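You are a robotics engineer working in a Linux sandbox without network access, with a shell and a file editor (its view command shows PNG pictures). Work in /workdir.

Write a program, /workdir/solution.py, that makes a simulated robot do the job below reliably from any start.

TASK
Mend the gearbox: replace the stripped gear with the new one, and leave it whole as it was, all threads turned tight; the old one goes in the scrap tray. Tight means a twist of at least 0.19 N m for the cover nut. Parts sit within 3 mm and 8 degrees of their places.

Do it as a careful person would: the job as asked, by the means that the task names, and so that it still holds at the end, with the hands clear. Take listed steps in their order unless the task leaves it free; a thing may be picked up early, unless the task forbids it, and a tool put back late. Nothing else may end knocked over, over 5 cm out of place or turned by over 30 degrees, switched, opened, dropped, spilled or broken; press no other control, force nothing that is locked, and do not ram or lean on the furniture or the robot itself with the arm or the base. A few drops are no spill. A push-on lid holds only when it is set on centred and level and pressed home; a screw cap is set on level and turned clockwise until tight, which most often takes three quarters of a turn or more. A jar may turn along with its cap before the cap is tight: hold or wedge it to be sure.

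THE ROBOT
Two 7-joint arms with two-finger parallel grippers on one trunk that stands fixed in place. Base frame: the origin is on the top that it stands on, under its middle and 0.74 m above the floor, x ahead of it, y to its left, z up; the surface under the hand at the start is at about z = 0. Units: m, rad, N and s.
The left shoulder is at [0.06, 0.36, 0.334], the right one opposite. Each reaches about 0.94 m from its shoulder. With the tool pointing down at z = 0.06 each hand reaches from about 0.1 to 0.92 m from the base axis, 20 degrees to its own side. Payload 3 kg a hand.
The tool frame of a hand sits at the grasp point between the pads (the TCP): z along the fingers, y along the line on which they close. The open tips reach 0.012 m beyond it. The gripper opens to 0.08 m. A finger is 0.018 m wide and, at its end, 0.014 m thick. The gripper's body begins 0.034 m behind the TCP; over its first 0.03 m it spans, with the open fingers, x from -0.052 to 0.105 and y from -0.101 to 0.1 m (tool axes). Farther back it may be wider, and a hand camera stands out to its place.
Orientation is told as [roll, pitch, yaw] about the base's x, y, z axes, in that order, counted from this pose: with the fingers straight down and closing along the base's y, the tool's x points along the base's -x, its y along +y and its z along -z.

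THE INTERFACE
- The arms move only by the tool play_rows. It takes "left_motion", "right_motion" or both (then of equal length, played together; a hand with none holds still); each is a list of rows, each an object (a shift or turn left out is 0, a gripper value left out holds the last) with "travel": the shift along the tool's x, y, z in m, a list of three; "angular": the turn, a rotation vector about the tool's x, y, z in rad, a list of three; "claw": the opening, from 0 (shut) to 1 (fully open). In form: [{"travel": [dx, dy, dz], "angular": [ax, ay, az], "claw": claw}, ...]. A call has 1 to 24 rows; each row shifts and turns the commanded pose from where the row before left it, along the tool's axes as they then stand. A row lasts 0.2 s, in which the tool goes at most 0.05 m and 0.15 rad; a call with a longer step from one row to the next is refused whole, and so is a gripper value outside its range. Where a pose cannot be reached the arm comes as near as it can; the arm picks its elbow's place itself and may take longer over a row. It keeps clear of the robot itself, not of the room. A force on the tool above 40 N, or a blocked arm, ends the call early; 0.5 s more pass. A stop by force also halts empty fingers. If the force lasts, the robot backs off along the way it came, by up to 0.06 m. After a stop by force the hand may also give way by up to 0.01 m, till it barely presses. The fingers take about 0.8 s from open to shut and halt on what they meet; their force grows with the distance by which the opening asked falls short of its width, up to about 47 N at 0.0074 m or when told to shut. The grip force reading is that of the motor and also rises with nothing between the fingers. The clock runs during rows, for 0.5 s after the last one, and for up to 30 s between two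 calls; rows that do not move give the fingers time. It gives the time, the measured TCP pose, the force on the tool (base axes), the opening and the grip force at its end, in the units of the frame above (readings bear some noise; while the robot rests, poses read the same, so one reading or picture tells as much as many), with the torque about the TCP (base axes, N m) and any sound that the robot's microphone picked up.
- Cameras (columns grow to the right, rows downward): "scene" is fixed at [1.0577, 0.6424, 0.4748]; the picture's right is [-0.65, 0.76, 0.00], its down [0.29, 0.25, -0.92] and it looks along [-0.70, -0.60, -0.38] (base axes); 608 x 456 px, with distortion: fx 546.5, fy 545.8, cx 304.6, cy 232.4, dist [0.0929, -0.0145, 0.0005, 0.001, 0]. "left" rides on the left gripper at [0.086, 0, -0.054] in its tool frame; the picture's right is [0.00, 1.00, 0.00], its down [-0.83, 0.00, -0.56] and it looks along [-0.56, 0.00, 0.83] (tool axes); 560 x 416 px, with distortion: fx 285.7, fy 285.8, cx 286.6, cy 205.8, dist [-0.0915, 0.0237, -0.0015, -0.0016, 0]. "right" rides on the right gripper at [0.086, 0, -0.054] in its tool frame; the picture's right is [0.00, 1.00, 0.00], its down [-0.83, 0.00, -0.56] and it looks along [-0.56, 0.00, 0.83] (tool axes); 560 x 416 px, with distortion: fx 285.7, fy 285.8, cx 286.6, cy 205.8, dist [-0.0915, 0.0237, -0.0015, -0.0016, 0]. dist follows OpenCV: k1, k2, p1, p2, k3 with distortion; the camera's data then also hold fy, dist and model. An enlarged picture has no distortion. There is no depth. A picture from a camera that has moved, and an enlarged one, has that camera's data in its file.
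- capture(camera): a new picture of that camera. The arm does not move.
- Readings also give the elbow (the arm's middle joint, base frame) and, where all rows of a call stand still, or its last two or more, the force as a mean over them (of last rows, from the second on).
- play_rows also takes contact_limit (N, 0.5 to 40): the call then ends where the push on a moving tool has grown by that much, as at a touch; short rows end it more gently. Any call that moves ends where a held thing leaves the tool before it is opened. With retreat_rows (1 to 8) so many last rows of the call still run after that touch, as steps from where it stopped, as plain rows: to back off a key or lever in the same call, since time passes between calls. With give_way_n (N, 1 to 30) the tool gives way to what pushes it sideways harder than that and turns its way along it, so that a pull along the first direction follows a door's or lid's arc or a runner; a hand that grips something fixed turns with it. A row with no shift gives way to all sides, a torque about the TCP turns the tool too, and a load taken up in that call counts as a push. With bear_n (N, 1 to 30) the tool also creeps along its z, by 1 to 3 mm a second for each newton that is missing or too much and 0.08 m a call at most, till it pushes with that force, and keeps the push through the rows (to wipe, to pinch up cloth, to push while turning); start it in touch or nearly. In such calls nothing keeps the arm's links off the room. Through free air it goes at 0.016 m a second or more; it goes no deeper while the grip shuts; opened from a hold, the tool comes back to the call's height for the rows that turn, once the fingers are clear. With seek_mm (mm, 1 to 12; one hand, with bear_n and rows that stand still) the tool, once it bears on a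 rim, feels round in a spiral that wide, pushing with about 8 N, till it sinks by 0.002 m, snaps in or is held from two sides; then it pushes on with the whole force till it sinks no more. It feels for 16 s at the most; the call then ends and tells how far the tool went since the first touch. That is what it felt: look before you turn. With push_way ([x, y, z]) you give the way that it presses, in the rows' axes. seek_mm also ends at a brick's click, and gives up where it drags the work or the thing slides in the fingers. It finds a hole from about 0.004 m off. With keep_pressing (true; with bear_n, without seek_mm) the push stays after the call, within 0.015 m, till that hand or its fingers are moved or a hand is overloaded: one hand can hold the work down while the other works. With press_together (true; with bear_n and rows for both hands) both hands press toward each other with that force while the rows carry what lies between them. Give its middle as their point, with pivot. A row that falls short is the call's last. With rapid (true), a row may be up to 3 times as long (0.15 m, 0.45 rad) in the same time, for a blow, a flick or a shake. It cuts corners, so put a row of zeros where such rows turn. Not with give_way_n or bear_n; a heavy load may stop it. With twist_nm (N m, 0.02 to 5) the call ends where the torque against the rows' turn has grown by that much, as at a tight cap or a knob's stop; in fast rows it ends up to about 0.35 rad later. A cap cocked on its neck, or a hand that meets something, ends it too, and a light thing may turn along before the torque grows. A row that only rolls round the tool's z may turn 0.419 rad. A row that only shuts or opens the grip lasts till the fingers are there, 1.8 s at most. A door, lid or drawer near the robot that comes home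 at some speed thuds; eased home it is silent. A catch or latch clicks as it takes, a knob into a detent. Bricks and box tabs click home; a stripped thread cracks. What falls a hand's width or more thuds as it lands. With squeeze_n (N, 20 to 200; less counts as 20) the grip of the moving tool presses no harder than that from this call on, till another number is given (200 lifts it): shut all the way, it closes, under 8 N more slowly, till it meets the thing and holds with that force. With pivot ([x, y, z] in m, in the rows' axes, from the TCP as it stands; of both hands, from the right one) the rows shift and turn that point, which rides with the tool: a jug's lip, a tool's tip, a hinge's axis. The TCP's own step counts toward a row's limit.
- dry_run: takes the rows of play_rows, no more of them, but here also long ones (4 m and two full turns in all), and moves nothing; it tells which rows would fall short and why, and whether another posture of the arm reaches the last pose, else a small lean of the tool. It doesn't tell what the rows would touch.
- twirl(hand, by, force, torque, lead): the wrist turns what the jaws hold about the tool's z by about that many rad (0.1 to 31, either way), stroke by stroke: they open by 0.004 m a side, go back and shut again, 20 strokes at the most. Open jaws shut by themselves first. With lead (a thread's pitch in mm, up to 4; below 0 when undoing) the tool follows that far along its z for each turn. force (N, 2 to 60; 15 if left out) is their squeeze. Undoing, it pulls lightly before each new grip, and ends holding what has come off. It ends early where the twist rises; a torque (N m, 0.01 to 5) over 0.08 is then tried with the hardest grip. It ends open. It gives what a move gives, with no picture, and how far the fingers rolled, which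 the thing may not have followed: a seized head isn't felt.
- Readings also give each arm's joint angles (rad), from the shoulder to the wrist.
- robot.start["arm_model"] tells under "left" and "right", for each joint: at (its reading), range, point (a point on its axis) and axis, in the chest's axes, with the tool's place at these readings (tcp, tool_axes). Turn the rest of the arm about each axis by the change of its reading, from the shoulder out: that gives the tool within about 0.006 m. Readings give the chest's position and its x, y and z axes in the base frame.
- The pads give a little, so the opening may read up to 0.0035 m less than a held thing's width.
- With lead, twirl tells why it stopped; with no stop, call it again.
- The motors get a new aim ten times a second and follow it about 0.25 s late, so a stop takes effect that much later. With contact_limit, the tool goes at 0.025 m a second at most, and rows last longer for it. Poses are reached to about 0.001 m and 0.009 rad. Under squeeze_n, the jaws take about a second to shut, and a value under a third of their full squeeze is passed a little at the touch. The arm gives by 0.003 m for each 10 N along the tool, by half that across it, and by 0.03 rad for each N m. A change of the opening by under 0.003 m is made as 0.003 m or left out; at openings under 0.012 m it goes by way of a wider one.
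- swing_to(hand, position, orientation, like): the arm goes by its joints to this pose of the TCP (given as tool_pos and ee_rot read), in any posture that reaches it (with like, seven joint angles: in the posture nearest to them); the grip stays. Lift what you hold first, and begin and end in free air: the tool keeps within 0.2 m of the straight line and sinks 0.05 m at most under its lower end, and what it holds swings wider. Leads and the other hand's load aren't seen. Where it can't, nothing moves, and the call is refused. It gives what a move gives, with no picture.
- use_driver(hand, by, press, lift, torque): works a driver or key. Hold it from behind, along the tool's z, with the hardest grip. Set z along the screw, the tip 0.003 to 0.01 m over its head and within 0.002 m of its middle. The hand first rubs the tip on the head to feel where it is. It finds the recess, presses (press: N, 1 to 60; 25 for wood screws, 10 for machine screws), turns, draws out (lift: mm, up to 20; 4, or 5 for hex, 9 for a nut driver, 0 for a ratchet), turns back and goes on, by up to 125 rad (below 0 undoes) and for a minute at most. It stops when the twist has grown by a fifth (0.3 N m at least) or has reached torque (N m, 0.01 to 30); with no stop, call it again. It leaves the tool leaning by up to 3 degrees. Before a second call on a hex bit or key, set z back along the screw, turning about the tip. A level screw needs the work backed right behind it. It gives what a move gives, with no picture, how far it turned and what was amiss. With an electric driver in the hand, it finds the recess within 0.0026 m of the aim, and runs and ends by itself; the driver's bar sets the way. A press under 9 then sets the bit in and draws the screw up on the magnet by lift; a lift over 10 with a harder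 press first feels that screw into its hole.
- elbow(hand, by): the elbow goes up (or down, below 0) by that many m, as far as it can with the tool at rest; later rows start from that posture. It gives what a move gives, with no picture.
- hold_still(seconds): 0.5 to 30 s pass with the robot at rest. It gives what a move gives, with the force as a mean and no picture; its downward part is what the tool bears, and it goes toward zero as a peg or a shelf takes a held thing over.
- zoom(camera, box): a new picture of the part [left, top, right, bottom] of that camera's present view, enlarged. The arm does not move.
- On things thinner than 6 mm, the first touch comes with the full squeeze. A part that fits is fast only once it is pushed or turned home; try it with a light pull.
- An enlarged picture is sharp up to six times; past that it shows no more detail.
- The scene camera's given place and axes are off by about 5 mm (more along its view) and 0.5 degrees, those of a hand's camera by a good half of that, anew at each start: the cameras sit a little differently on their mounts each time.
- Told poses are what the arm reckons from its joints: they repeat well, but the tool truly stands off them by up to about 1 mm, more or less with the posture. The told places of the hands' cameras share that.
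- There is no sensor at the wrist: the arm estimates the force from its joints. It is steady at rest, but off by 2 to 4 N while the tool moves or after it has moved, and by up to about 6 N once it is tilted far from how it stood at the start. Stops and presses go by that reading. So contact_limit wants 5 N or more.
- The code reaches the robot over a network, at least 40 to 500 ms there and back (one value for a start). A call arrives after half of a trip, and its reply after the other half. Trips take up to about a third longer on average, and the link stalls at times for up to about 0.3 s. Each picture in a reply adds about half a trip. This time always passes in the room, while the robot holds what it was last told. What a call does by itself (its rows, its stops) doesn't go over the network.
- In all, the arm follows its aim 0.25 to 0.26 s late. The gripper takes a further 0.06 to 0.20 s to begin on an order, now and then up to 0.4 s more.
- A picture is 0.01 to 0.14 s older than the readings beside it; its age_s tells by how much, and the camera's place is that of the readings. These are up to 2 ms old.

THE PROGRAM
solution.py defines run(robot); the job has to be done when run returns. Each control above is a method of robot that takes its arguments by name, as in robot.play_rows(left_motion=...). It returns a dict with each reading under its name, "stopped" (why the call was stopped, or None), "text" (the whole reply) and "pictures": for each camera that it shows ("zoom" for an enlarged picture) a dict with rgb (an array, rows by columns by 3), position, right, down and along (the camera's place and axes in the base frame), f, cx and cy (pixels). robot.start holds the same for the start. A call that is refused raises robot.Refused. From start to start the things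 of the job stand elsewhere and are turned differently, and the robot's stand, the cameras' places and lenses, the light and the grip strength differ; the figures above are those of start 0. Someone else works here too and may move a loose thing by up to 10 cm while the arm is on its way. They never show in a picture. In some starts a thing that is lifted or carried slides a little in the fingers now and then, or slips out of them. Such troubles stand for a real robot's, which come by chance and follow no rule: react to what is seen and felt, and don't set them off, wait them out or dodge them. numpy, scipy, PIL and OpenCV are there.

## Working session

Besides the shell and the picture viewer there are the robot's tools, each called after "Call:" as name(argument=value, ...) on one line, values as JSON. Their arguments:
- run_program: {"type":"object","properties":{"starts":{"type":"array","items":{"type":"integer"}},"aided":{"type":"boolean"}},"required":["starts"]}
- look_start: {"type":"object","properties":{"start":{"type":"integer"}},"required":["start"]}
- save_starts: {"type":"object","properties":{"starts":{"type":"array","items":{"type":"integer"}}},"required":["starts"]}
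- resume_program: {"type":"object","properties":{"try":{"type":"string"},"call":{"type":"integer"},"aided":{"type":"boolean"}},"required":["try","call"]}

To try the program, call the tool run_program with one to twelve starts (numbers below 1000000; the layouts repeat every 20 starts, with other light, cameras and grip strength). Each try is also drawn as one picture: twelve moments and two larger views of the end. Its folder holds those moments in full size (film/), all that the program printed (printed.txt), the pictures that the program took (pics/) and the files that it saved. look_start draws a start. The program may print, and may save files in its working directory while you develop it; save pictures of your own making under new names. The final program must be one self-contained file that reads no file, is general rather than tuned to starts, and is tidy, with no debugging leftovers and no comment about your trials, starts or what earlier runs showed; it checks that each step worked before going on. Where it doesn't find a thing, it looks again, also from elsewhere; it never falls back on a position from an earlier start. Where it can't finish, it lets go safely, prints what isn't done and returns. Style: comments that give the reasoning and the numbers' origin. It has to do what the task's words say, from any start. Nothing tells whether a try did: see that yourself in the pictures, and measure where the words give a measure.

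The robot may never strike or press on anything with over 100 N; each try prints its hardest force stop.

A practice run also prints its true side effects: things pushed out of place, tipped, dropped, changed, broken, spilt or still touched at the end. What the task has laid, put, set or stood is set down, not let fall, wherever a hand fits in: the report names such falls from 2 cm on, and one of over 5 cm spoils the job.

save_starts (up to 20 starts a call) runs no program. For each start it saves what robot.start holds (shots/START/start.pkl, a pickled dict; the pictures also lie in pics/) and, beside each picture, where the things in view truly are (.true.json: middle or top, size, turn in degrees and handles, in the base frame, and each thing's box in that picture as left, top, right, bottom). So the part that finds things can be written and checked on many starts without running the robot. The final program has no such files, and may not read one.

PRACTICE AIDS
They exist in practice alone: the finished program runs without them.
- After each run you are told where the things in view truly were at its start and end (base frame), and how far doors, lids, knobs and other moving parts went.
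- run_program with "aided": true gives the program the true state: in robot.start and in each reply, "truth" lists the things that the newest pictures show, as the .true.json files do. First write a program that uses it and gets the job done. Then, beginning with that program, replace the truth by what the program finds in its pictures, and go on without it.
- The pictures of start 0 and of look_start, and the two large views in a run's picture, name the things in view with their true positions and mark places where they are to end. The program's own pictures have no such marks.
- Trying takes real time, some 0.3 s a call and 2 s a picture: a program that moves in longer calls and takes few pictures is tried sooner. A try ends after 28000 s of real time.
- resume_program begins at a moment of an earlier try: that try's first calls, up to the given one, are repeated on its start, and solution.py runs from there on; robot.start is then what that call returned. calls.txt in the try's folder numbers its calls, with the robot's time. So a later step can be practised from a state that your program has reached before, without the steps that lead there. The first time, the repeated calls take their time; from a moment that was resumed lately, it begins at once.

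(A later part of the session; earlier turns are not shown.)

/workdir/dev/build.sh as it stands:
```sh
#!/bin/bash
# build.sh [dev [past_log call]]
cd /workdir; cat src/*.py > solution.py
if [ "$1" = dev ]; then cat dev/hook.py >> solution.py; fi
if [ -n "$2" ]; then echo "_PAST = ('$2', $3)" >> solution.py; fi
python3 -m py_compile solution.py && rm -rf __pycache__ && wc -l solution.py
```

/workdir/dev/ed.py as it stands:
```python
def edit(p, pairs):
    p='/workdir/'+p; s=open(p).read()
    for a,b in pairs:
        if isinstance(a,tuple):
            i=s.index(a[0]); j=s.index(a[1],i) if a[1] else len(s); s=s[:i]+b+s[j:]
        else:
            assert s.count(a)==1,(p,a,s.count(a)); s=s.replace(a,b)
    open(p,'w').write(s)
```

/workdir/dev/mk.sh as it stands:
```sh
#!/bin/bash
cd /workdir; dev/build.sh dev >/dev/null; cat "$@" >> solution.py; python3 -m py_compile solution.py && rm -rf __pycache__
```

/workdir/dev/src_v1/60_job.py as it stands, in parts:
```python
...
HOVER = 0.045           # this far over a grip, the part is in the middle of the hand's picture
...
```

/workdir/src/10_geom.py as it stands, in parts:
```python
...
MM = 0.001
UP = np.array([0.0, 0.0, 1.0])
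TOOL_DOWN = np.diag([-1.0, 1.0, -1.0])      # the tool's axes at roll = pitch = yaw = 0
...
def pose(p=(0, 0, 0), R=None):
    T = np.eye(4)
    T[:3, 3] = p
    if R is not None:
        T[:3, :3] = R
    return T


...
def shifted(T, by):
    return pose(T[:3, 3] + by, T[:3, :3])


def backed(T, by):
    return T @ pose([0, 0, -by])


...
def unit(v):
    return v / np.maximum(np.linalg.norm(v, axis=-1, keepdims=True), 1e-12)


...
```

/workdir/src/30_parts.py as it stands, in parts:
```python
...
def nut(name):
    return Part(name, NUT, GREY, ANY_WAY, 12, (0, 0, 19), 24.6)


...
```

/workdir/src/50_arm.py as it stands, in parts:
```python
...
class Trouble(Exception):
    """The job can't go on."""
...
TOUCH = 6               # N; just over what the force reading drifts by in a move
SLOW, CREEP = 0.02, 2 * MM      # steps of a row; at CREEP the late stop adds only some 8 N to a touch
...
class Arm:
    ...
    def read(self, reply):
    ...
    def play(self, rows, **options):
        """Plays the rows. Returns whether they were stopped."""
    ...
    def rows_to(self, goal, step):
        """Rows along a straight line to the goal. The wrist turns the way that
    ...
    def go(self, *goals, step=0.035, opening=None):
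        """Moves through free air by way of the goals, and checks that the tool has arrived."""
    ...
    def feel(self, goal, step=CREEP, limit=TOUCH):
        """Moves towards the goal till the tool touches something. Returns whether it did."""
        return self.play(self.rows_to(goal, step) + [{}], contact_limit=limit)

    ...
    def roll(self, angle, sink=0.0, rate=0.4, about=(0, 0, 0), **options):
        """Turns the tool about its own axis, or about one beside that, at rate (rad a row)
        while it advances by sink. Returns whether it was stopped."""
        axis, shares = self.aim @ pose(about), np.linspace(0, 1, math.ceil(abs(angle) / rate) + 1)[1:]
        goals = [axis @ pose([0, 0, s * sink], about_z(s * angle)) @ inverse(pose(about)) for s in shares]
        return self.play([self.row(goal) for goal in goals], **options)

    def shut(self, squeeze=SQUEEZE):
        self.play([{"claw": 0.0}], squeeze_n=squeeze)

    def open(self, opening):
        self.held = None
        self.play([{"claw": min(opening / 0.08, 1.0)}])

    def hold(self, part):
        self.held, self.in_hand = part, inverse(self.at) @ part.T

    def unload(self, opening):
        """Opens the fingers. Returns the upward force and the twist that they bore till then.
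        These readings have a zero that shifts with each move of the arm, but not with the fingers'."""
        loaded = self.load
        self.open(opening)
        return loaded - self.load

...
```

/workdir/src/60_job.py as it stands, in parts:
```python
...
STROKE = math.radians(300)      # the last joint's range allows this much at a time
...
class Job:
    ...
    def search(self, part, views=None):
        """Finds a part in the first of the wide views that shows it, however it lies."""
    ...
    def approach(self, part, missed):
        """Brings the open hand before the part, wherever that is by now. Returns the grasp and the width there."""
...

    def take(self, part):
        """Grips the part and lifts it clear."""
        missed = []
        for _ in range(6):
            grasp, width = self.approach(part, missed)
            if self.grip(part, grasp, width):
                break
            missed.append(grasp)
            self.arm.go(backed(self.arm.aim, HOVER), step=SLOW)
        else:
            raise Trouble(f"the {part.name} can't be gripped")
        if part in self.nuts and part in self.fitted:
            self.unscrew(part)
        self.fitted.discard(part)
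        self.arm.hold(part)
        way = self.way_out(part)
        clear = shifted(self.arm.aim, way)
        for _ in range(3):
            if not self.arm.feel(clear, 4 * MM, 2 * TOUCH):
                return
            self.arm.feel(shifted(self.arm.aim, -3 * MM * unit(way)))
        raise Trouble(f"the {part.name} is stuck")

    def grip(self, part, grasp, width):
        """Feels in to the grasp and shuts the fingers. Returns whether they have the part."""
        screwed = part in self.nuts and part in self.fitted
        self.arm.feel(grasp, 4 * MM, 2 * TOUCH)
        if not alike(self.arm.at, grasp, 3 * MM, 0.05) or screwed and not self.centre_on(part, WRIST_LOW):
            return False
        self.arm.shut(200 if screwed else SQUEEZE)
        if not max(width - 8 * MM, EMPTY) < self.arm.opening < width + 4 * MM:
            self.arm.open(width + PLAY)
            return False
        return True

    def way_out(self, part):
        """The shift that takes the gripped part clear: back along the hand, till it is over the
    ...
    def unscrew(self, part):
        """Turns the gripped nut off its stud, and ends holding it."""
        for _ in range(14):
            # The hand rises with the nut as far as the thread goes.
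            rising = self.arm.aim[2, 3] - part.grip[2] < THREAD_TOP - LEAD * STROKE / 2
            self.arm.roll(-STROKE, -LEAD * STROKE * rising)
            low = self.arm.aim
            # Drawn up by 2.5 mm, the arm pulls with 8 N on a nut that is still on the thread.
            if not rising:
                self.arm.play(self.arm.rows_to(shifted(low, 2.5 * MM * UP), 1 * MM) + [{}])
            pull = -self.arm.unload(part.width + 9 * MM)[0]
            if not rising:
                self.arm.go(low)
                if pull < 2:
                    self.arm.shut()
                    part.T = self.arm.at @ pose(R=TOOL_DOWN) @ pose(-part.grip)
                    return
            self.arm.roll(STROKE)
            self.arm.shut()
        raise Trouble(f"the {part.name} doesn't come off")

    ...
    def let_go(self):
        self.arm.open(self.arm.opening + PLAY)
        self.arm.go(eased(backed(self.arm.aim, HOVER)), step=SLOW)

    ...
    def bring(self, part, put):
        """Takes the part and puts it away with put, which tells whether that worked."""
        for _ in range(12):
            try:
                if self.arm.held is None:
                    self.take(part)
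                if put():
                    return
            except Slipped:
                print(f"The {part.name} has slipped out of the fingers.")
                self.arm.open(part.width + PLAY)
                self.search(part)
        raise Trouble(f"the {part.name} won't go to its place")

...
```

Call:
run_program(starts=[4,9,10,13], aided=true)

```text
start 4: the program ran to its end; ended at 802 s after 393 calls; force stops 0; side effects: none; picture: runs/018_start4/film.png
truly, at the start (base frame, m): new gear middle [0.784, 0.188, 0.028], turned 163.0 degrees; output gear middle [0.563, 0.113, 0.083], turned -180.0 degrees; gearbox cover middle [0.59, 0.113, 0.106], turned 180.0 degrees; cover nut middle [0.664, 0.113, 0.114], turned -180.0 degrees; cover nut middle [0.516, 0.113, 0.114], turned -180.0 degrees; stripped gear middle [0.599, 0.111, 0.078], turned -180.0 degrees; gearbox leaflet middle [0.489, -0.274, 0.133], turned 172.0 degrees; gearbox kit board middle [0.45, 0.03, 0.011], turned -180.0 degrees; gearbox frame middle [0.59, 0.113, 0.062], turned 180.0 degrees
truly, at the end (base frame, m): new gear middle [0.6, 0.114, 0.078], turned 121.0 degrees; output gear middle [0.563, 0.114, 0.083], turned 134.0 degrees; gearbox cover middle [0.59, 0.114, 0.105], turned -180.0 degrees; cover nut middle [0.664, 0.114, 0.114], turned 156.0 degrees; cover nut middle [0.516, 0.113, 0.114], turned 59.0 degrees; stripped gear middle [0.16, 0.118, 0.032], turned 76.0 degrees; gearbox frame middle [0.59, 0.113, 0.062], turned -180.0 degrees; gearbox kit board middle [0.45, 0.03, 0.011], turned 180.0 degrees; gearbox leaflet middle [0.489, -0.274, 0.133], turned 172.0 degrees; duster middle [0.939, 0.106, 0.017], its own corners [[0.972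, 0.078, 0.001], [0.849, 0.043, 0.004], [0.849, 0.072, 0.001], [0.983, 0.211, 0.002]], 33% lying open
Done: find the things.
Done: take the first nut off.
Done: take the second nut off.
Done: take the cover off.
Done: take the output gear out.
Done: put the stripped gear in the tray.
Done: fit the new gear.
The output gear has slipped out of the fingers.
The output gear has slipped out of the fingers.
Done: fit the output gear.
Done: fit the cover.
Done: screw the first nut tight.
Done: screw the second nut tight.
calls 393 cpu 60

start 9: the program ran to its end; ended at 302 s after 128 calls; force stops 1, the hardest at 125 N; side effects: gearbox frame tipped; gearbox frame was pushed out of place; gearbox nut1 is still touched; picture: runs/018_start9/film.png
truly, at the start (base frame, m): new gear middle [0.737, 0.183, 0.028], turned 180.0 degrees; output gear middle [0.563, 0.113, 0.083], turned -180.0 degrees; gearbox cover middle [0.59, 0.113, 0.106], turned 180.0 degrees; cover nut middle [0.664, 0.113, 0.114], turned -180.0 degrees; cover nut middle [0.516, 0.113, 0.114], turned -180.0 degrees; stripped gear middle [0.599, 0.111, 0.078], turned -180.0 degrees; scrap tray top [0.16, 0.125, 0.015], turned -180.0 degrees; gearbox leaflet middle [0.458, -0.291, 0.133], turned 174.0 degrees; gearbox frame middle [0.59, 0.113, 0.062], turned 180.0 degrees; gearbox kit board middle [0.45, 0.03, 0.011], turned -180.0 degrees
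truly, at the end (base frame, m): new gear middle [0.737, 0.183, 0.028], turned 180.0 degrees; output gear middle [0.648, 0.014, 0.164], turned 137.0 degrees; gearbox cover middle [0.651, 0.011, 0.199], turned 137.0 degrees; cover nut middle [0.685, -0.021, 0.26], turned -167.0 degrees; cover nut middle [0.589, -0.009, 0.023], turned 58.0 degrees; stripped gear middle [0.669, -0.008, 0.186], turned 137.0 degrees; scrap tray top [0.16, 0.125, 0.015], turned -180.0 degrees; gearbox frame middle [0.674, -0.009, 0.167], turned 137.0 degrees; gearbox kit board middle [0.45, 0.03, 0.011], turned -180.0 degrees; gearbox leaflet middle [0.458, -0.291, 0.133], turned 174.0 degrees; duster middle [0.939, 0.106, 0.017], its own corners [[0.972, 0.078, 0.001], [0.849, 0.043, 0.004], [0.849, 0.072, 0.001], [0.983, 0.211, 0.002]], 33% lying open
Done: find the things.
Done: take the first nut off.
Stopped, because the second nut is stuck. Not done: take the second nut off; take the cover off; take the output gear out; put the stripped gear in the tray; fit the new gear; fit the output gear; fit the cover; screw the first nut tight; screw the second nut tight.
calls 128 cpu 27

start 10: the program ran to its end; ended at 836 s after 412 calls; force stops 0; side effects: none; picture: runs/018_start10/film.png
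truly, at the start (base frame, m): new gear middle [0.771, 0.106, 0.028], turned -76.0 degrees; output gear middle [0.563, 0.113, 0.083], turned 180.0 degrees; gearbox cover middle [0.59, 0.113, 0.106], turned -180.0 degrees; cover nut middle [0.664, 0.113, 0.114], turned -180.0 degrees; cover nut middle [0.516, 0.113, 0.114], turned -180.0 degrees; stripped gear middle [0.6, 0.111, 0.078], turned 180.0 degrees; gearbox leaflet middle [0.498, -0.264, 0.133], turned 175.0 degrees; gearbox frame middle [0.59, 0.113, 0.062], turned -180.0 degrees; gearbox kit board middle [0.45, 0.03, 0.011], turned -180.0 degrees
truly, at the end (base frame, m): new gear middle [0.599, 0.113, 0.078], turned -75.0 degrees; output gear middle [0.563, 0.113, 0.083], turned 139.0 degrees; gearbox cover middle [0.59, 0.113, 0.105], turned 180.0 degrees; cover nut middle [0.664, 0.113, 0.114], turned -109.0 degrees; cover nut middle [0.516, 0.113, 0.114], turned 58.0 degrees; stripped gear middle [0.162, 0.122, 0.032], turned 76.0 degrees; scrap tray top [0.16, 0.125, 0.015], turned 180.0 degrees; gearbox frame middle [0.59, 0.113, 0.062], turned 180.0 degrees; gearbox kit board middle [0.45, 0.03, 0.011], turned 180.0 degrees; gearbox leaflet middle [0.498, -0.264, 0.133], turned 175.0 degrees; duster middle [0.939, 0.106, 0.017], its own corners [[0.972, 0.078, 0.001], [0.849, 0.043, 0.004], [0.849, 0.072, 0.001], [0.983, 0.211, 0.002]], 33% lying open
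Done: find the things.
Done: take the first nut off.
Done: take the second nut off.
Done: take the cover off.
Done: take the output gear out.
Done: put the stripped gear in the tray.
Done: fit the new gear.
Done: fit the output gear.
Done: fit the cover.
The first nut has slipped out of the fingers.
Done: screw the first nut tight.
Done: screw the second nut tight.
calls 412 cpu 89

start 13: the program ran to its end; ended at 960 s after 418 calls; force stops 0; side effects: none; picture: runs/018_start13/film.png
truly, at the start (base frame, m): new gear middle [0.829, 0.098, 0.028], turned -30.0 degrees; output gear middle [0.613, 0.113, 0.083], turned -180.0 degrees; gearbox cover middle [0.64, 0.113, 0.106], turned 180.0 degrees; cover nut middle [0.714, 0.113, 0.114], turned -180.0 degrees; cover nut middle [0.566, 0.113, 0.114], turned -180.0 degrees; stripped gear middle [0.649, 0.111, 0.078], turned -180.0 degrees; scrap tray top [0.21, 0.125, 0.015], turned -180.0 degrees; gearbox leaflet middle [0.59, -0.251, 0.133], turned -179.0 degrees; gearbox kit board middle [0.5, 0.03, 0.011], turned -180.0 degrees; gearbox frame middle [0.64, 0.113, 0.062], turned 180.0 degrees
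truly, at the end (base frame, m): new gear middle [0.65, 0.114, 0.078], turned 16.0 degrees; output gear middle [0.613, 0.114, 0.083], turned -171.0 degrees; gearbox cover middle [0.641, 0.114, 0.105], turned -180.0 degrees; cover nut middle [0.714, 0.114, 0.114], turned 96.0 degrees; cover nut middle [0.566, 0.113, 0.114], turned 65.0 degrees; stripped gear middle [0.216, 0.117, 0.032], turned 159.0 degrees; scrap tray top [0.21, 0.125, 0.015], turned -180.0 degrees; gearbox frame middle [0.64, 0.114, 0.062], turned -180.0 degrees; gearbox kit board middle [0.5, 0.03, 0.011], turned -180.0 degrees; duster middle [0.989, 0.106, 0.017], its own corners [[1.022, 0.078, 0.001], [0.899, 0.043, 0.004], [0.899, 0.072, 0.001], [1.033, 0.211, 0.002]], 33% lying open; gearbox leaflet middle [0.59, -0.251, 0.133], turned -179.0 degrees
Done: find the things.
Done: take the first nut off.
Done: take the second nut off.
Done: take the cover off.
Done: take the output gear out.
Done: put the stripped gear in the tray.
Done: fit the new gear.
The output gear has slipped out of the fingers.
Done: fit the output gear.
Done: fit the cover.
Done: screw the first nut tight.
The second nut has slipped out of the fingers.
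Done: screw the second nut tight.
calls 418 cpu 117
```

```bash
cd /workdir && awk '/^[0-9]/{n=$1} n>=19' runs/018_start9/log.txt | grep -v "zoom" | cut -c1-200 | sed -n '1,12p;42,140p' | sed 's/\[[a-z_>]*>\([a-z_]*\)\]/[\1]/'
```

```text
19 [look_out] rows 14 | t 59 p 499.4 120.2 300.1 r 0.002 -0.003 3.140 F 0 3 1 Tz -0.04 w 0.08 q7 -2.311 
20 [look_out] capture {'camera': 'left'}
      find<search scrap tray 0.84 at [160.6  124.21  12.62] head 0.2 lean 0.2 | in tool [-337.4    -4.66  289.11]
      grasp first nut lean 0 at [516. 114. 114.]: [516. 114. 121.] tilt 0 cam 0.00 q7 -0.31 w 24.6
22 [approach] rows 19 | t 67 p 516.1 113.5 165.8 r -0.002 0.000 -0.808 F -1 1 1 Tz 0.12 w 0.041 q7 -0.789 
      refine<see first nut 0.68 at [515.72 114.85 104.14] head 15.9 lean 0.0 | in tool [ 1.22  0.78 61.66]
      grasp first nut lean 0 at [516. 115. 116.]: [516. 115. 123.] tilt 0 cam 0.00 q7 -0.31 w 24.6
24 [approach] rows 3 | t 69 p 516.2 114.9 167.8 r -0.002 0.000 -0.800 F 1 1 0 Tz 0.12 w 0.041 q7 -0.782 
25 [grip] rows 13 conta=12 | t 72 p 516.0 114.7 123.1 r -0.002 0.000 -0.800 F -0 0 3 Tz 0.03 w 0.041 q7 -0.853 
26 [centre_on] rows 1 | t 74 p 516.0 114.7 123.2 r -0.002 0.000 -0.800 F -0 0 3 Tz 0.04 w 0.041 q7 -0.853 
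28 [centre_on] rows 8 | t 76 p 515.4 114.8 123.3 r -0.007 0.000 2.333 F -0 1 3 Tz -0.02 w 0.041 q7 -3.644 
      refine<centre_on first nut 0.57 at [516.55 113.64 102.94] head 45.8 lean 0.0 | in tool [-1.15 -0.31 20.26]
59 [unscrew] rows 3 | t 150 p 516.5 113.3 126.5 r 0.000 -0.002 1.293 F 0 2 2 Tz 0.11 w 0.0333 q7 1.086 
60 [unscrew] rows 14 | t 154 p 516.7 113.5 127.0 r -0.009 0.007 2.333 F 1 1 3 Tz -0.04 w 0.0333 q7 -3.656 
61 [unscrew] rows 1 squee=40 | t 155 p 516.8 113.5 126.9 r -0.007 -0.002 2.341 F 1 1 2 Tz -0.1 w 0.0245 q7 -3.648 
62 [unscrew] rows 14 | t 158 p 516.1 113.5 127.2 r -0.002 0.000 1.293 F 0 0 1 Tz 0.0 w 0.0245 q7 1.082 
63 [unscrew] rows 4 | t 160 p 516.3 113.6 129.1 r -0.002 0.000 1.290 F -1 1 0 Tz 0.0 w 0.0245 q7 1.08 
64 [unscrew] rows 1 | t 162 p 516.3 113.6 129.0 r -0.002 0.000 1.290 F -1 1 1 Tz 0.0 w 0.0334 q7 1.08 
65 [unscrew] rows 3 | t 163 p 516.2 113.7 127.2 r -0.002 0.000 1.290 F 0 2 2 Tz 0.0 w 0.0334 q7 1.077 
66 [unscrew] rows 1 squee=40 | t 165 p 516.1 113.7 127.2 r -0.002 0.000 1.290 F 0 2 2 Tz 0.0 w 0.0245 q7 1.077 
67 [take] rows 4 conta=12 | t 166 p 516.4 113.9 136.3 r -0.002 0.000 1.290 F 0 2 -1 Tz -0.2 w 0.0245 q7 1.086 
68 [park] rows 13 | t 170 p 590.3 -7.8 74.7 r -0.002 0.000 1.290 F -0 2 3 Tz 0.03 w 0.0245 q7 1.29 
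      refine<see_held first nut 0.77 at [590.26  -7.36  56.55] head 105.2 lean 0.3 | in tool [-0.41  0.17 18.15]
70 [set_down] rows 12 conta=6 | t 174 p 590.4 -7.9 34.2 r -0.002 0.000 1.290 F -1 2 4 Tz 0.05 w 0.0245 q7 1.276 
71 [set_down] rows 12 conta=6 | t 176 p 590.0 -8.0 30.2 r -0.002 0.000 1.290 F -1 2 3 Tz -0.03 w 0.0245 q7 1.274 stopped in row 6 (left hand): the force on the tool changed by as much as wa
72 [set_down] rows 3 | t 177 p 590.0 -7.9 30.2 r -0.002 0.000 1.290 F -1 2 3 Tz -0.03 w 0.0245 q7 1.274 
73 [let_go] rows 1 | t 178 p 590.0 -7.9 30.1 r -0.002 0.000 1.290 F -1 2 3 Tz -0.03 w 0.0405 q7 1.274 
74 [let_go] rows 5 | t 180 p 590.3 -7.7 74.9 r -0.002 0.000 1.290 F -2 0 1 Tz -0.13 w 0.0405 q7 1.288 
      refine<see first nut 0.68 at [590.01  -7.97  12.31] head 105.6 lean 0.7 | in tool [ 0.34  0.22 62.59]
      grasp second nut lean 0 at [664. 114. 114.]: [664. 114. 121.] tilt 0 cam 0.00 q7 -0.31 w 24.6
76 [approach] rows 21 | t 186 p 663.7 114.1 166.2 r -0.004 0.002 -0.693 F -1 -0 -0 Tz 0.0 w 0.0405 q7 -0.752 
      refine<see second nut 0.70 at [663.74 114.73 104.19] head 15.8 lean 0.0 | in tool [ 0.19  0.73 62.01]
      grasp second nut lean 0 at [664. 115. 116.]: [664. 115. 123.] tilt 0 cam 0.00 q7 -0.31 w 24.6
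78 [approach] rows 3 | t 188 p 663.7 114.1 168.1 r 0.005 0.002 -0.693 F -1 -0 1 Tz -0.06 w 0.0405 q7 -0.747 
79 [grip] rows 13 conta=12 | t 192 p 664.1 115.0 123.3 r -0.003 0.002 -0.691 F 0 1 4 Tz 0.0 w 0.0405 q7 -0.771 
80 [centre_on] rows 1 | t 193 p 664.1 114.7 123.5 r -0.003 0.002 -0.693 F 0 1 4 Tz 0.01 w 0.0405 q7 -0.771 
82 [centre_on] rows 8 | t 196 p 664.3 114.9 123.6 r -0.002 -0.002 2.441 F 0 1 0 Tz -0.02 w 0.0405 q7 -3.646 
      refine<centre_on second nut 0.61 at [664.6  113.88 103.16] head 46.2 lean 0.0 | in tool [-0.96 -0.24 20.34]
84 [centre_on] rows 3 | t 199 p 664.8 114.4 122.4 r -0.001 -0.002 2.452 F -0 1 -0 Tz -0.04 w 0.0405 q7 -3.639 
85 [grip] rows 1 squee=200 | t 200 p 664.5 113.9 122.3 r -0.002 -0.002 2.443 F 1 0 1 Tz 0.06 w 0.0243 q7 -3.646 
86 [unscrew] rows 14 | t 204 p 664.4 113.8 123.3 r -0.004 0.004 1.401 F -2 -2 1 Tz 0.05 w 0.0243 q7 1.185 
87 [unscrew] rows 1 | t 206 p 665.2 114.3 123.3 r -0.002 0.000 1.403 F 0 -0 0 Tz 0.11 w 0.0334 q7 1.187 
88 [unscrew] rows 14 | t 210 p 664.9 113.8 123.6 r -0.005 0.000 2.447 F -0 0 1 Tz 0.1 w 0.0334 q7 -3.637 
89 [unscrew] rows 1 squee=40 | t 211 p 664.8 114.0 123.3 r -0.003 0.000 2.450 F -1 -0 1 Tz 0.09 w 0.0245 q7 -3.637 
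90 [unscrew] rows 14 | t 215 p 664.6 113.7 124.3 r -0.004 0.002 1.405 F -3 -2 2 Tz -0.06 w 0.0245 q7 1.189 
91 [unscrew] rows 1 | t 216 p 665.5 114.5 124.2 r -0.002 0.002 1.405 F 0 1 2 Tz -0.01 w 0.0336 q7 1.187 
92 [unscrew] rows 14 | t 220 p 664.2 113.4 124.2 r 0.000 -0.002 2.442 F -2 1 2 Tz 0.05 w 0.0336 q7 -3.646 
93 [unscrew] rows 1 squee=40 | t 221 p 664.7 113.7 124.3 r 0.000 -0.002 2.449 F -3 0 3 Tz -0.01 w 0.0243 q7 -3.643 
94 [unscrew] rows 14 | t 225 p 664.5 113.5 125.3 r 0.000 0.002 1.405 F -5 -3 0 Tz -0.05 w 0.0243 q7 1.187 
95 [unscrew] rows 1 | t 227 p 664.9 114.0 124.5 r 0.000 0.002 1.403 F 1 1 2 Tz 0.0 w 0.0334 q7 1.187 
96 [unscrew] rows 14 | t 230 p 664.6 113.7 125.2 r -0.002 0.003 2.445 F -1 1 2 Tz -0.09 w 0.0334 q7 -3.644 
97 [unscrew] rows 1 squee=40 | t 232 p 664.7 114.0 125.1 r -0.002 0.004 2.452 F -0 0 1 Tz -0.07 w 0.0243 q7 -3.641 
98 [unscrew] rows 14 | t 235 p 664.4 113.7 126.0 r 0.002 0.000 1.405 F 2 2 2 Tz 0.0 w 0.0243 q7 1.192 
99 [unscrew] rows 1 | t 237 p 664.4 113.7 125.9 r 0.002 0.000 1.403 F 1 2 2 Tz -0.02 w 0.0334 q7 1.189 
100 [unscrew] rows 14 | t 241 p 665.2 114.1 125.6 r -0.003 0.002 2.440 F -0 2 1 Tz -0.08 w 0.0334 q7 -3.649 
101 [unscrew] rows 1 squee=40 | t 242 p 663.9 114.3 125.7 r -0.002 0.003 2.447 F -1 2 2 Tz 0.01 w 0.0245 q7 -3.646 
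102 [unscrew] rows 14 | t 246 p 664.5 114.3 126.6 r -0.002 0.000 1.402 F -2 1 2 Tz 0.16 w 0.0245 q7 1.183 
103 [unscrew] rows 1 | t 247 p 664.6 114.3 126.6 r -0.002 0.002 1.402 F -1 0 2 Tz 0.18 w 0.0336 q7 1.185 
104 [unscrew] rows 14 | t 251 p 665.3 114.3 126.5 r -0.004 0.005 2.449 F 1 2 1 Tz -0.01 w 0.0336 q7 -3.643 
105 [unscrew] rows 1 squee=40 | t 252 p 664.9 113.9 126.4 r -0.002 0.005 2.450 F 0 -1 0 Tz -0.02 w 0.0245 q7 -3.641 
106 [unscrew] rows 14 | t 256 p 664.6 113.7 127.5 r -0.002 -0.002 1.402 F 0 1 -0 Tz -0.06 w 0.0243 q7 1.187 
107 [unscrew] rows 1 | t 257 p 664.6 113.7 127.5 r 0.000 -0.002 1.400 F 1 1 -0 Tz -0.06 w 0.0334 q7 1.183 
108 [unscrew] rows 14 | t 261 p 664.9 113.2 127.5 r -0.002 0.002 2.438 F 0 3 -1 Tz 0.04 w 0.0334 q7 -3.648 
109 [unscrew] rows 1 squee=40 | t 263 p 664.9 114.1 127.4 r 0.000 0.003 2.447 F -1 -1 2 Tz 0.03 w 0.0243 q7 -3.644 
110 [unscrew] rows 14 | t 266 p 664.6 113.7 128.4 r 0.000 0.000 1.405 F 1 0 4 Tz -0.12 w 0.0243 q7 1.189 
111 [unscrew] rows 4 | t 268 p 664.6 113.8 128.4 r 0.000 0.000 1.401 F 2 0 -1 Tz -0.1 w 0.0243 q7 1.187 
112 [unscrew] rows 1 | t 270 p 664.9 113.9 129.7 r 0.000 0.000 1.401 F -0 1 0 Tz -0.12 w 0.0334 q7 1.189 
113 [unscrew] rows 3 | t 271 p 664.7 114.0 127.3 r 0.000 0.000 1.401 F -3 0 2 Tz -0.09 w 0.0334 q7 1.187 
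114 [unscrew] rows 1 squee=40 | t 273 p 664.6 114.0 127.4 r 0.000 0.000 1.403 F -4 1 2 Tz -0.07 w 0.0243 q7 1.187 
115 [take] rows 4 conta=12 | t 274 p 664.6 113.8 127.4 r 0.000 0.000 1.401 F 2 1 2 Tz -0.08 w 0.0243 q7 1.187 stopped in row 3 (left hand): the force on the tool changed by as much as was asked;
116 [take] rows 3 | t 276 p 664.6 113.9 127.4 r 0.000 0.000 1.401 F 3 0 2 Tz -0.09 w 0.0243 q7 1.187 
117 [take] rows 3 conta=6 | t 277 p 664.6 113.9 127.4 r 0.000 0.000 1.401 F -1 2 6 Tz -0.08 w 0.0243 q7 1.187 
118 [take] rows 5 conta=12 | t 279 p 664.7 114.5 127.5 r 0.000 0.000 1.403 F 2 1 1 Tz -0.14 w 0.0243 q7 1.187 stopped in row 5 (left hand): the force on the tool changed by as much as was asked;
119 [take] rows 3 | t 280 p 664.7 114.5 127.5 r 0.000 0.000 1.401 F 2 2 1 Tz -0.14 w 0.0243 q7 1.187 
120 [take] rows 3 conta=6 | t 282 p 664.7 114.5 127.5 r 0.000 0.000 1.401 F 1 2 5 Tz -0.14 w 0.0243 q7 1.187 
121 [take] rows 5 conta=12 | t 283 p 665.1 113.4 127.8 r 0.002 0.002 1.401 F 2 -1 -1 Tz -0.1 w 0.0243 q7 1.189 stopped in row 4 (left hand): the force on the tool changed by as much as was asked
122 [take] rows 3 | t 285 p 665.1 113.4 127.8 r 0.002 0.002 1.401 F 2 -1 -2 Tz -0.14 w 0.0243 q7 1.187 
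123 [take] rows 3 conta=6 | t 286 p 665.1 113.4 127.7 r 0.000 0.002 1.401 F 1 -1 5 Tz -0.14 w 0.0243 q7 1.187 
124 [park] rows 24 | t 292 p 669.4 46.4 165.7 r 0.012 0.004 -1.494 F -2 2 -13 Tz 0.11 w 0.0243 q7 -1.426 
125 [park] rows 23 | t 297 p 680.4 -15.5 138.4 r -0.003 0.021 2.438 F 1 0 -11 Tz -0.05 w 0.0238 q7 -3.553 stops so far: 1, the hardest at 125 N stopped in row 21 (left hand): the force on the
126 [park] rows 3 | t 298 p 680.4 -15.5 138.4 r -0.002 0.021 2.440 F 3 -1 -10 Tz -0.06 w 0.0238 q7 -3.552 stops so far: 1, the hardest at 125 N
127 [withdraw] rows 7 | t 301 p 680.5 -15.7 278.0 r -0.002 0.021 2.440 F 0 2 -20 Tz -0.17 w 0.0238 q7 -3.501 stops so far: 1, the hardest at 125 N
128 [withdraw] rows 3 | t 302 p 680.6 -15.5 280.2 r -0.001 0.017 2.440 F -1 -0 -20 Tz -0.17 w 0.0238 q7 -3.501 stops so far: 1, the hardest at 125 N
```

```bash
cd /workdir && python3 - <<'E'
import glob,re
for f in sorted(glob.glob('runs/01[38]*/log.txt')):
    L=[l for l in open(f) if l[0].isdigit()]
    out=[]
    g=lambda l:(float(re.search(r' p \S+ \S+ (\S+)',l)[1]),float(re.search(r' F \S+ \S+ (\S+)',l)[1]))
    n=0
    for i,l in enumerate(L):
        if 'unscrew] rows 14' in l and 'w 0.02' in l: n+=1
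        if 'grip]' in l or 'approach]' in l: n=0
        if 'unscrew] rows 4 ' in l:
            a,b,c=g(L[i-1]),g(l),g(L[i+1]); out.append('%d:%.1f/%.1f/%.0f'%(n,b[0]-a[0],c[0]-b[0],c[1]-b[1]))
    print(f[5:-8],' '.join(out))
E
```

```text
013_start0 8:2.2/0.9/0 8:2.2/0.0/1 8:2.6/-0.1/0
013_start1 8:1.9/-0.1/1 8:2.2/-0.1/0
013_start10 8:2.0/-0.1/1 8:1.7/-0.1/0
013_start11 8:2.5/-0.1/1 8:2.0/-0.1/0
013_start12 8:2.6/-0.1/0 8:2.2/-0.1/0 8:2.0/-0.1/1 8:2.3/-0.2/1
013_start13 8:1.8/0.0/0 8:2.5/-0.1/1
013_start3 8:2.6/-0.1/0 8:1.8/1.0/1
013_start4 8:3.1/-0.1/0 8:3.3/-0.1/0
013_start6 8:2.2/0.0/0 8:2.5/-0.1/1
013_start7 8:2.5/-0.1/0 8:2.1/1.0/1
013_start8 8:2.1/0.0/1 8:1.4/0.0/0 8:1.8/0.0/0 8:1.7/0.0/0
013_start9 8:1.9/0.0/0 8:2.0/-0.1/0
018_start10 8:1.9/-0.1/0 8:1.7/1.0/1
018_start13 8:2.4/-0.1/0 7:0.0/0.1/6 8:2.4/-0.1/1
018_start4 8:2.5/0.0/1 8:3.0/-0.1/-1
018_start9 7:0.0/0.0/6 8:1.9/-0.1/1 7:0.0/1.3/1
```

```bash
cd /workdir && python3 - <<'E'
exec(open('dev/ed.py').read())
edit('src/60_job.py',[(('''    def take(self, part):''','''    def grip(self'''),'''    def take(self, part):
        """Grips the part and lifts it clear. Returns False, with the hand open, if it is stuck."""
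        missed = []
        for _ in range(6):
            grasp, width = self.approach(part, missed)
            if self.grip(part, grasp, width):
                break
            missed.append(grasp)
            self.arm.go(backed(self.arm.aim, HOVER), step=SLOW)
        else:
            raise Trouble(f"the {part.name} can't be gripped")
        fitted = part in self.fitted
        if fitted and part in self.nuts:
            self.unscrew(part)
        self.fitted.discard(part)
        self.arm.hold(part)
        way = self.way_out(part)
        clear = shifted(self.arm.aim, way)
        for _ in range(2):
            if not self.arm.feel(clear, 4 * MM, 2 * TOUCH):
                return True
            self.arm.feel(shifted(self.arm.aim, -3 * MM * unit(way)))
        self.let_go()
        if fitted:
            self.fitted.add(part)
        return False

'''),
(('''            low = self.arm.aim
''','''            self.arm.roll(STROKE)
'''),'''            low, height = self.arm.aim, self.arm.at[2, 3]
            # Drawn up by 3 mm, the hand rises by 2 mm or more with a free nut. With one that is still on
            # the thread it doesn't rise, and its pull of under 10 N is too little to lift the gearbox's end.
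            if not rising:
                self.arm.play(self.arm.rows_to(shifted(low, 3 * MM * UP), 1 * MM) + [{}])
            risen = self.arm.at[2, 3] - height
            pull = -self.arm.unload(part.width + 9 * MM)[0]
            if not rising:
                self.arm.go(low)
                if risen > 1 * MM and pull < 3:
                    self.arm.shut()
                    part.T = self.arm.at @ pose(R=TOOL_DOWN) @ pose(-part.grip)
                    return
'''),
('''                if self.arm.held is None:
                    self.take(part)
                if put():
                    return
''','''                if (self.arm.held or self.take(part)) and put():
                    return
''')])
E
cat > dev/inj1.py <<'E'
_INJECT = (1, 0.3, 3)
E
dev/mk.sh dev/inj1.py
```

```text
(no output)
```

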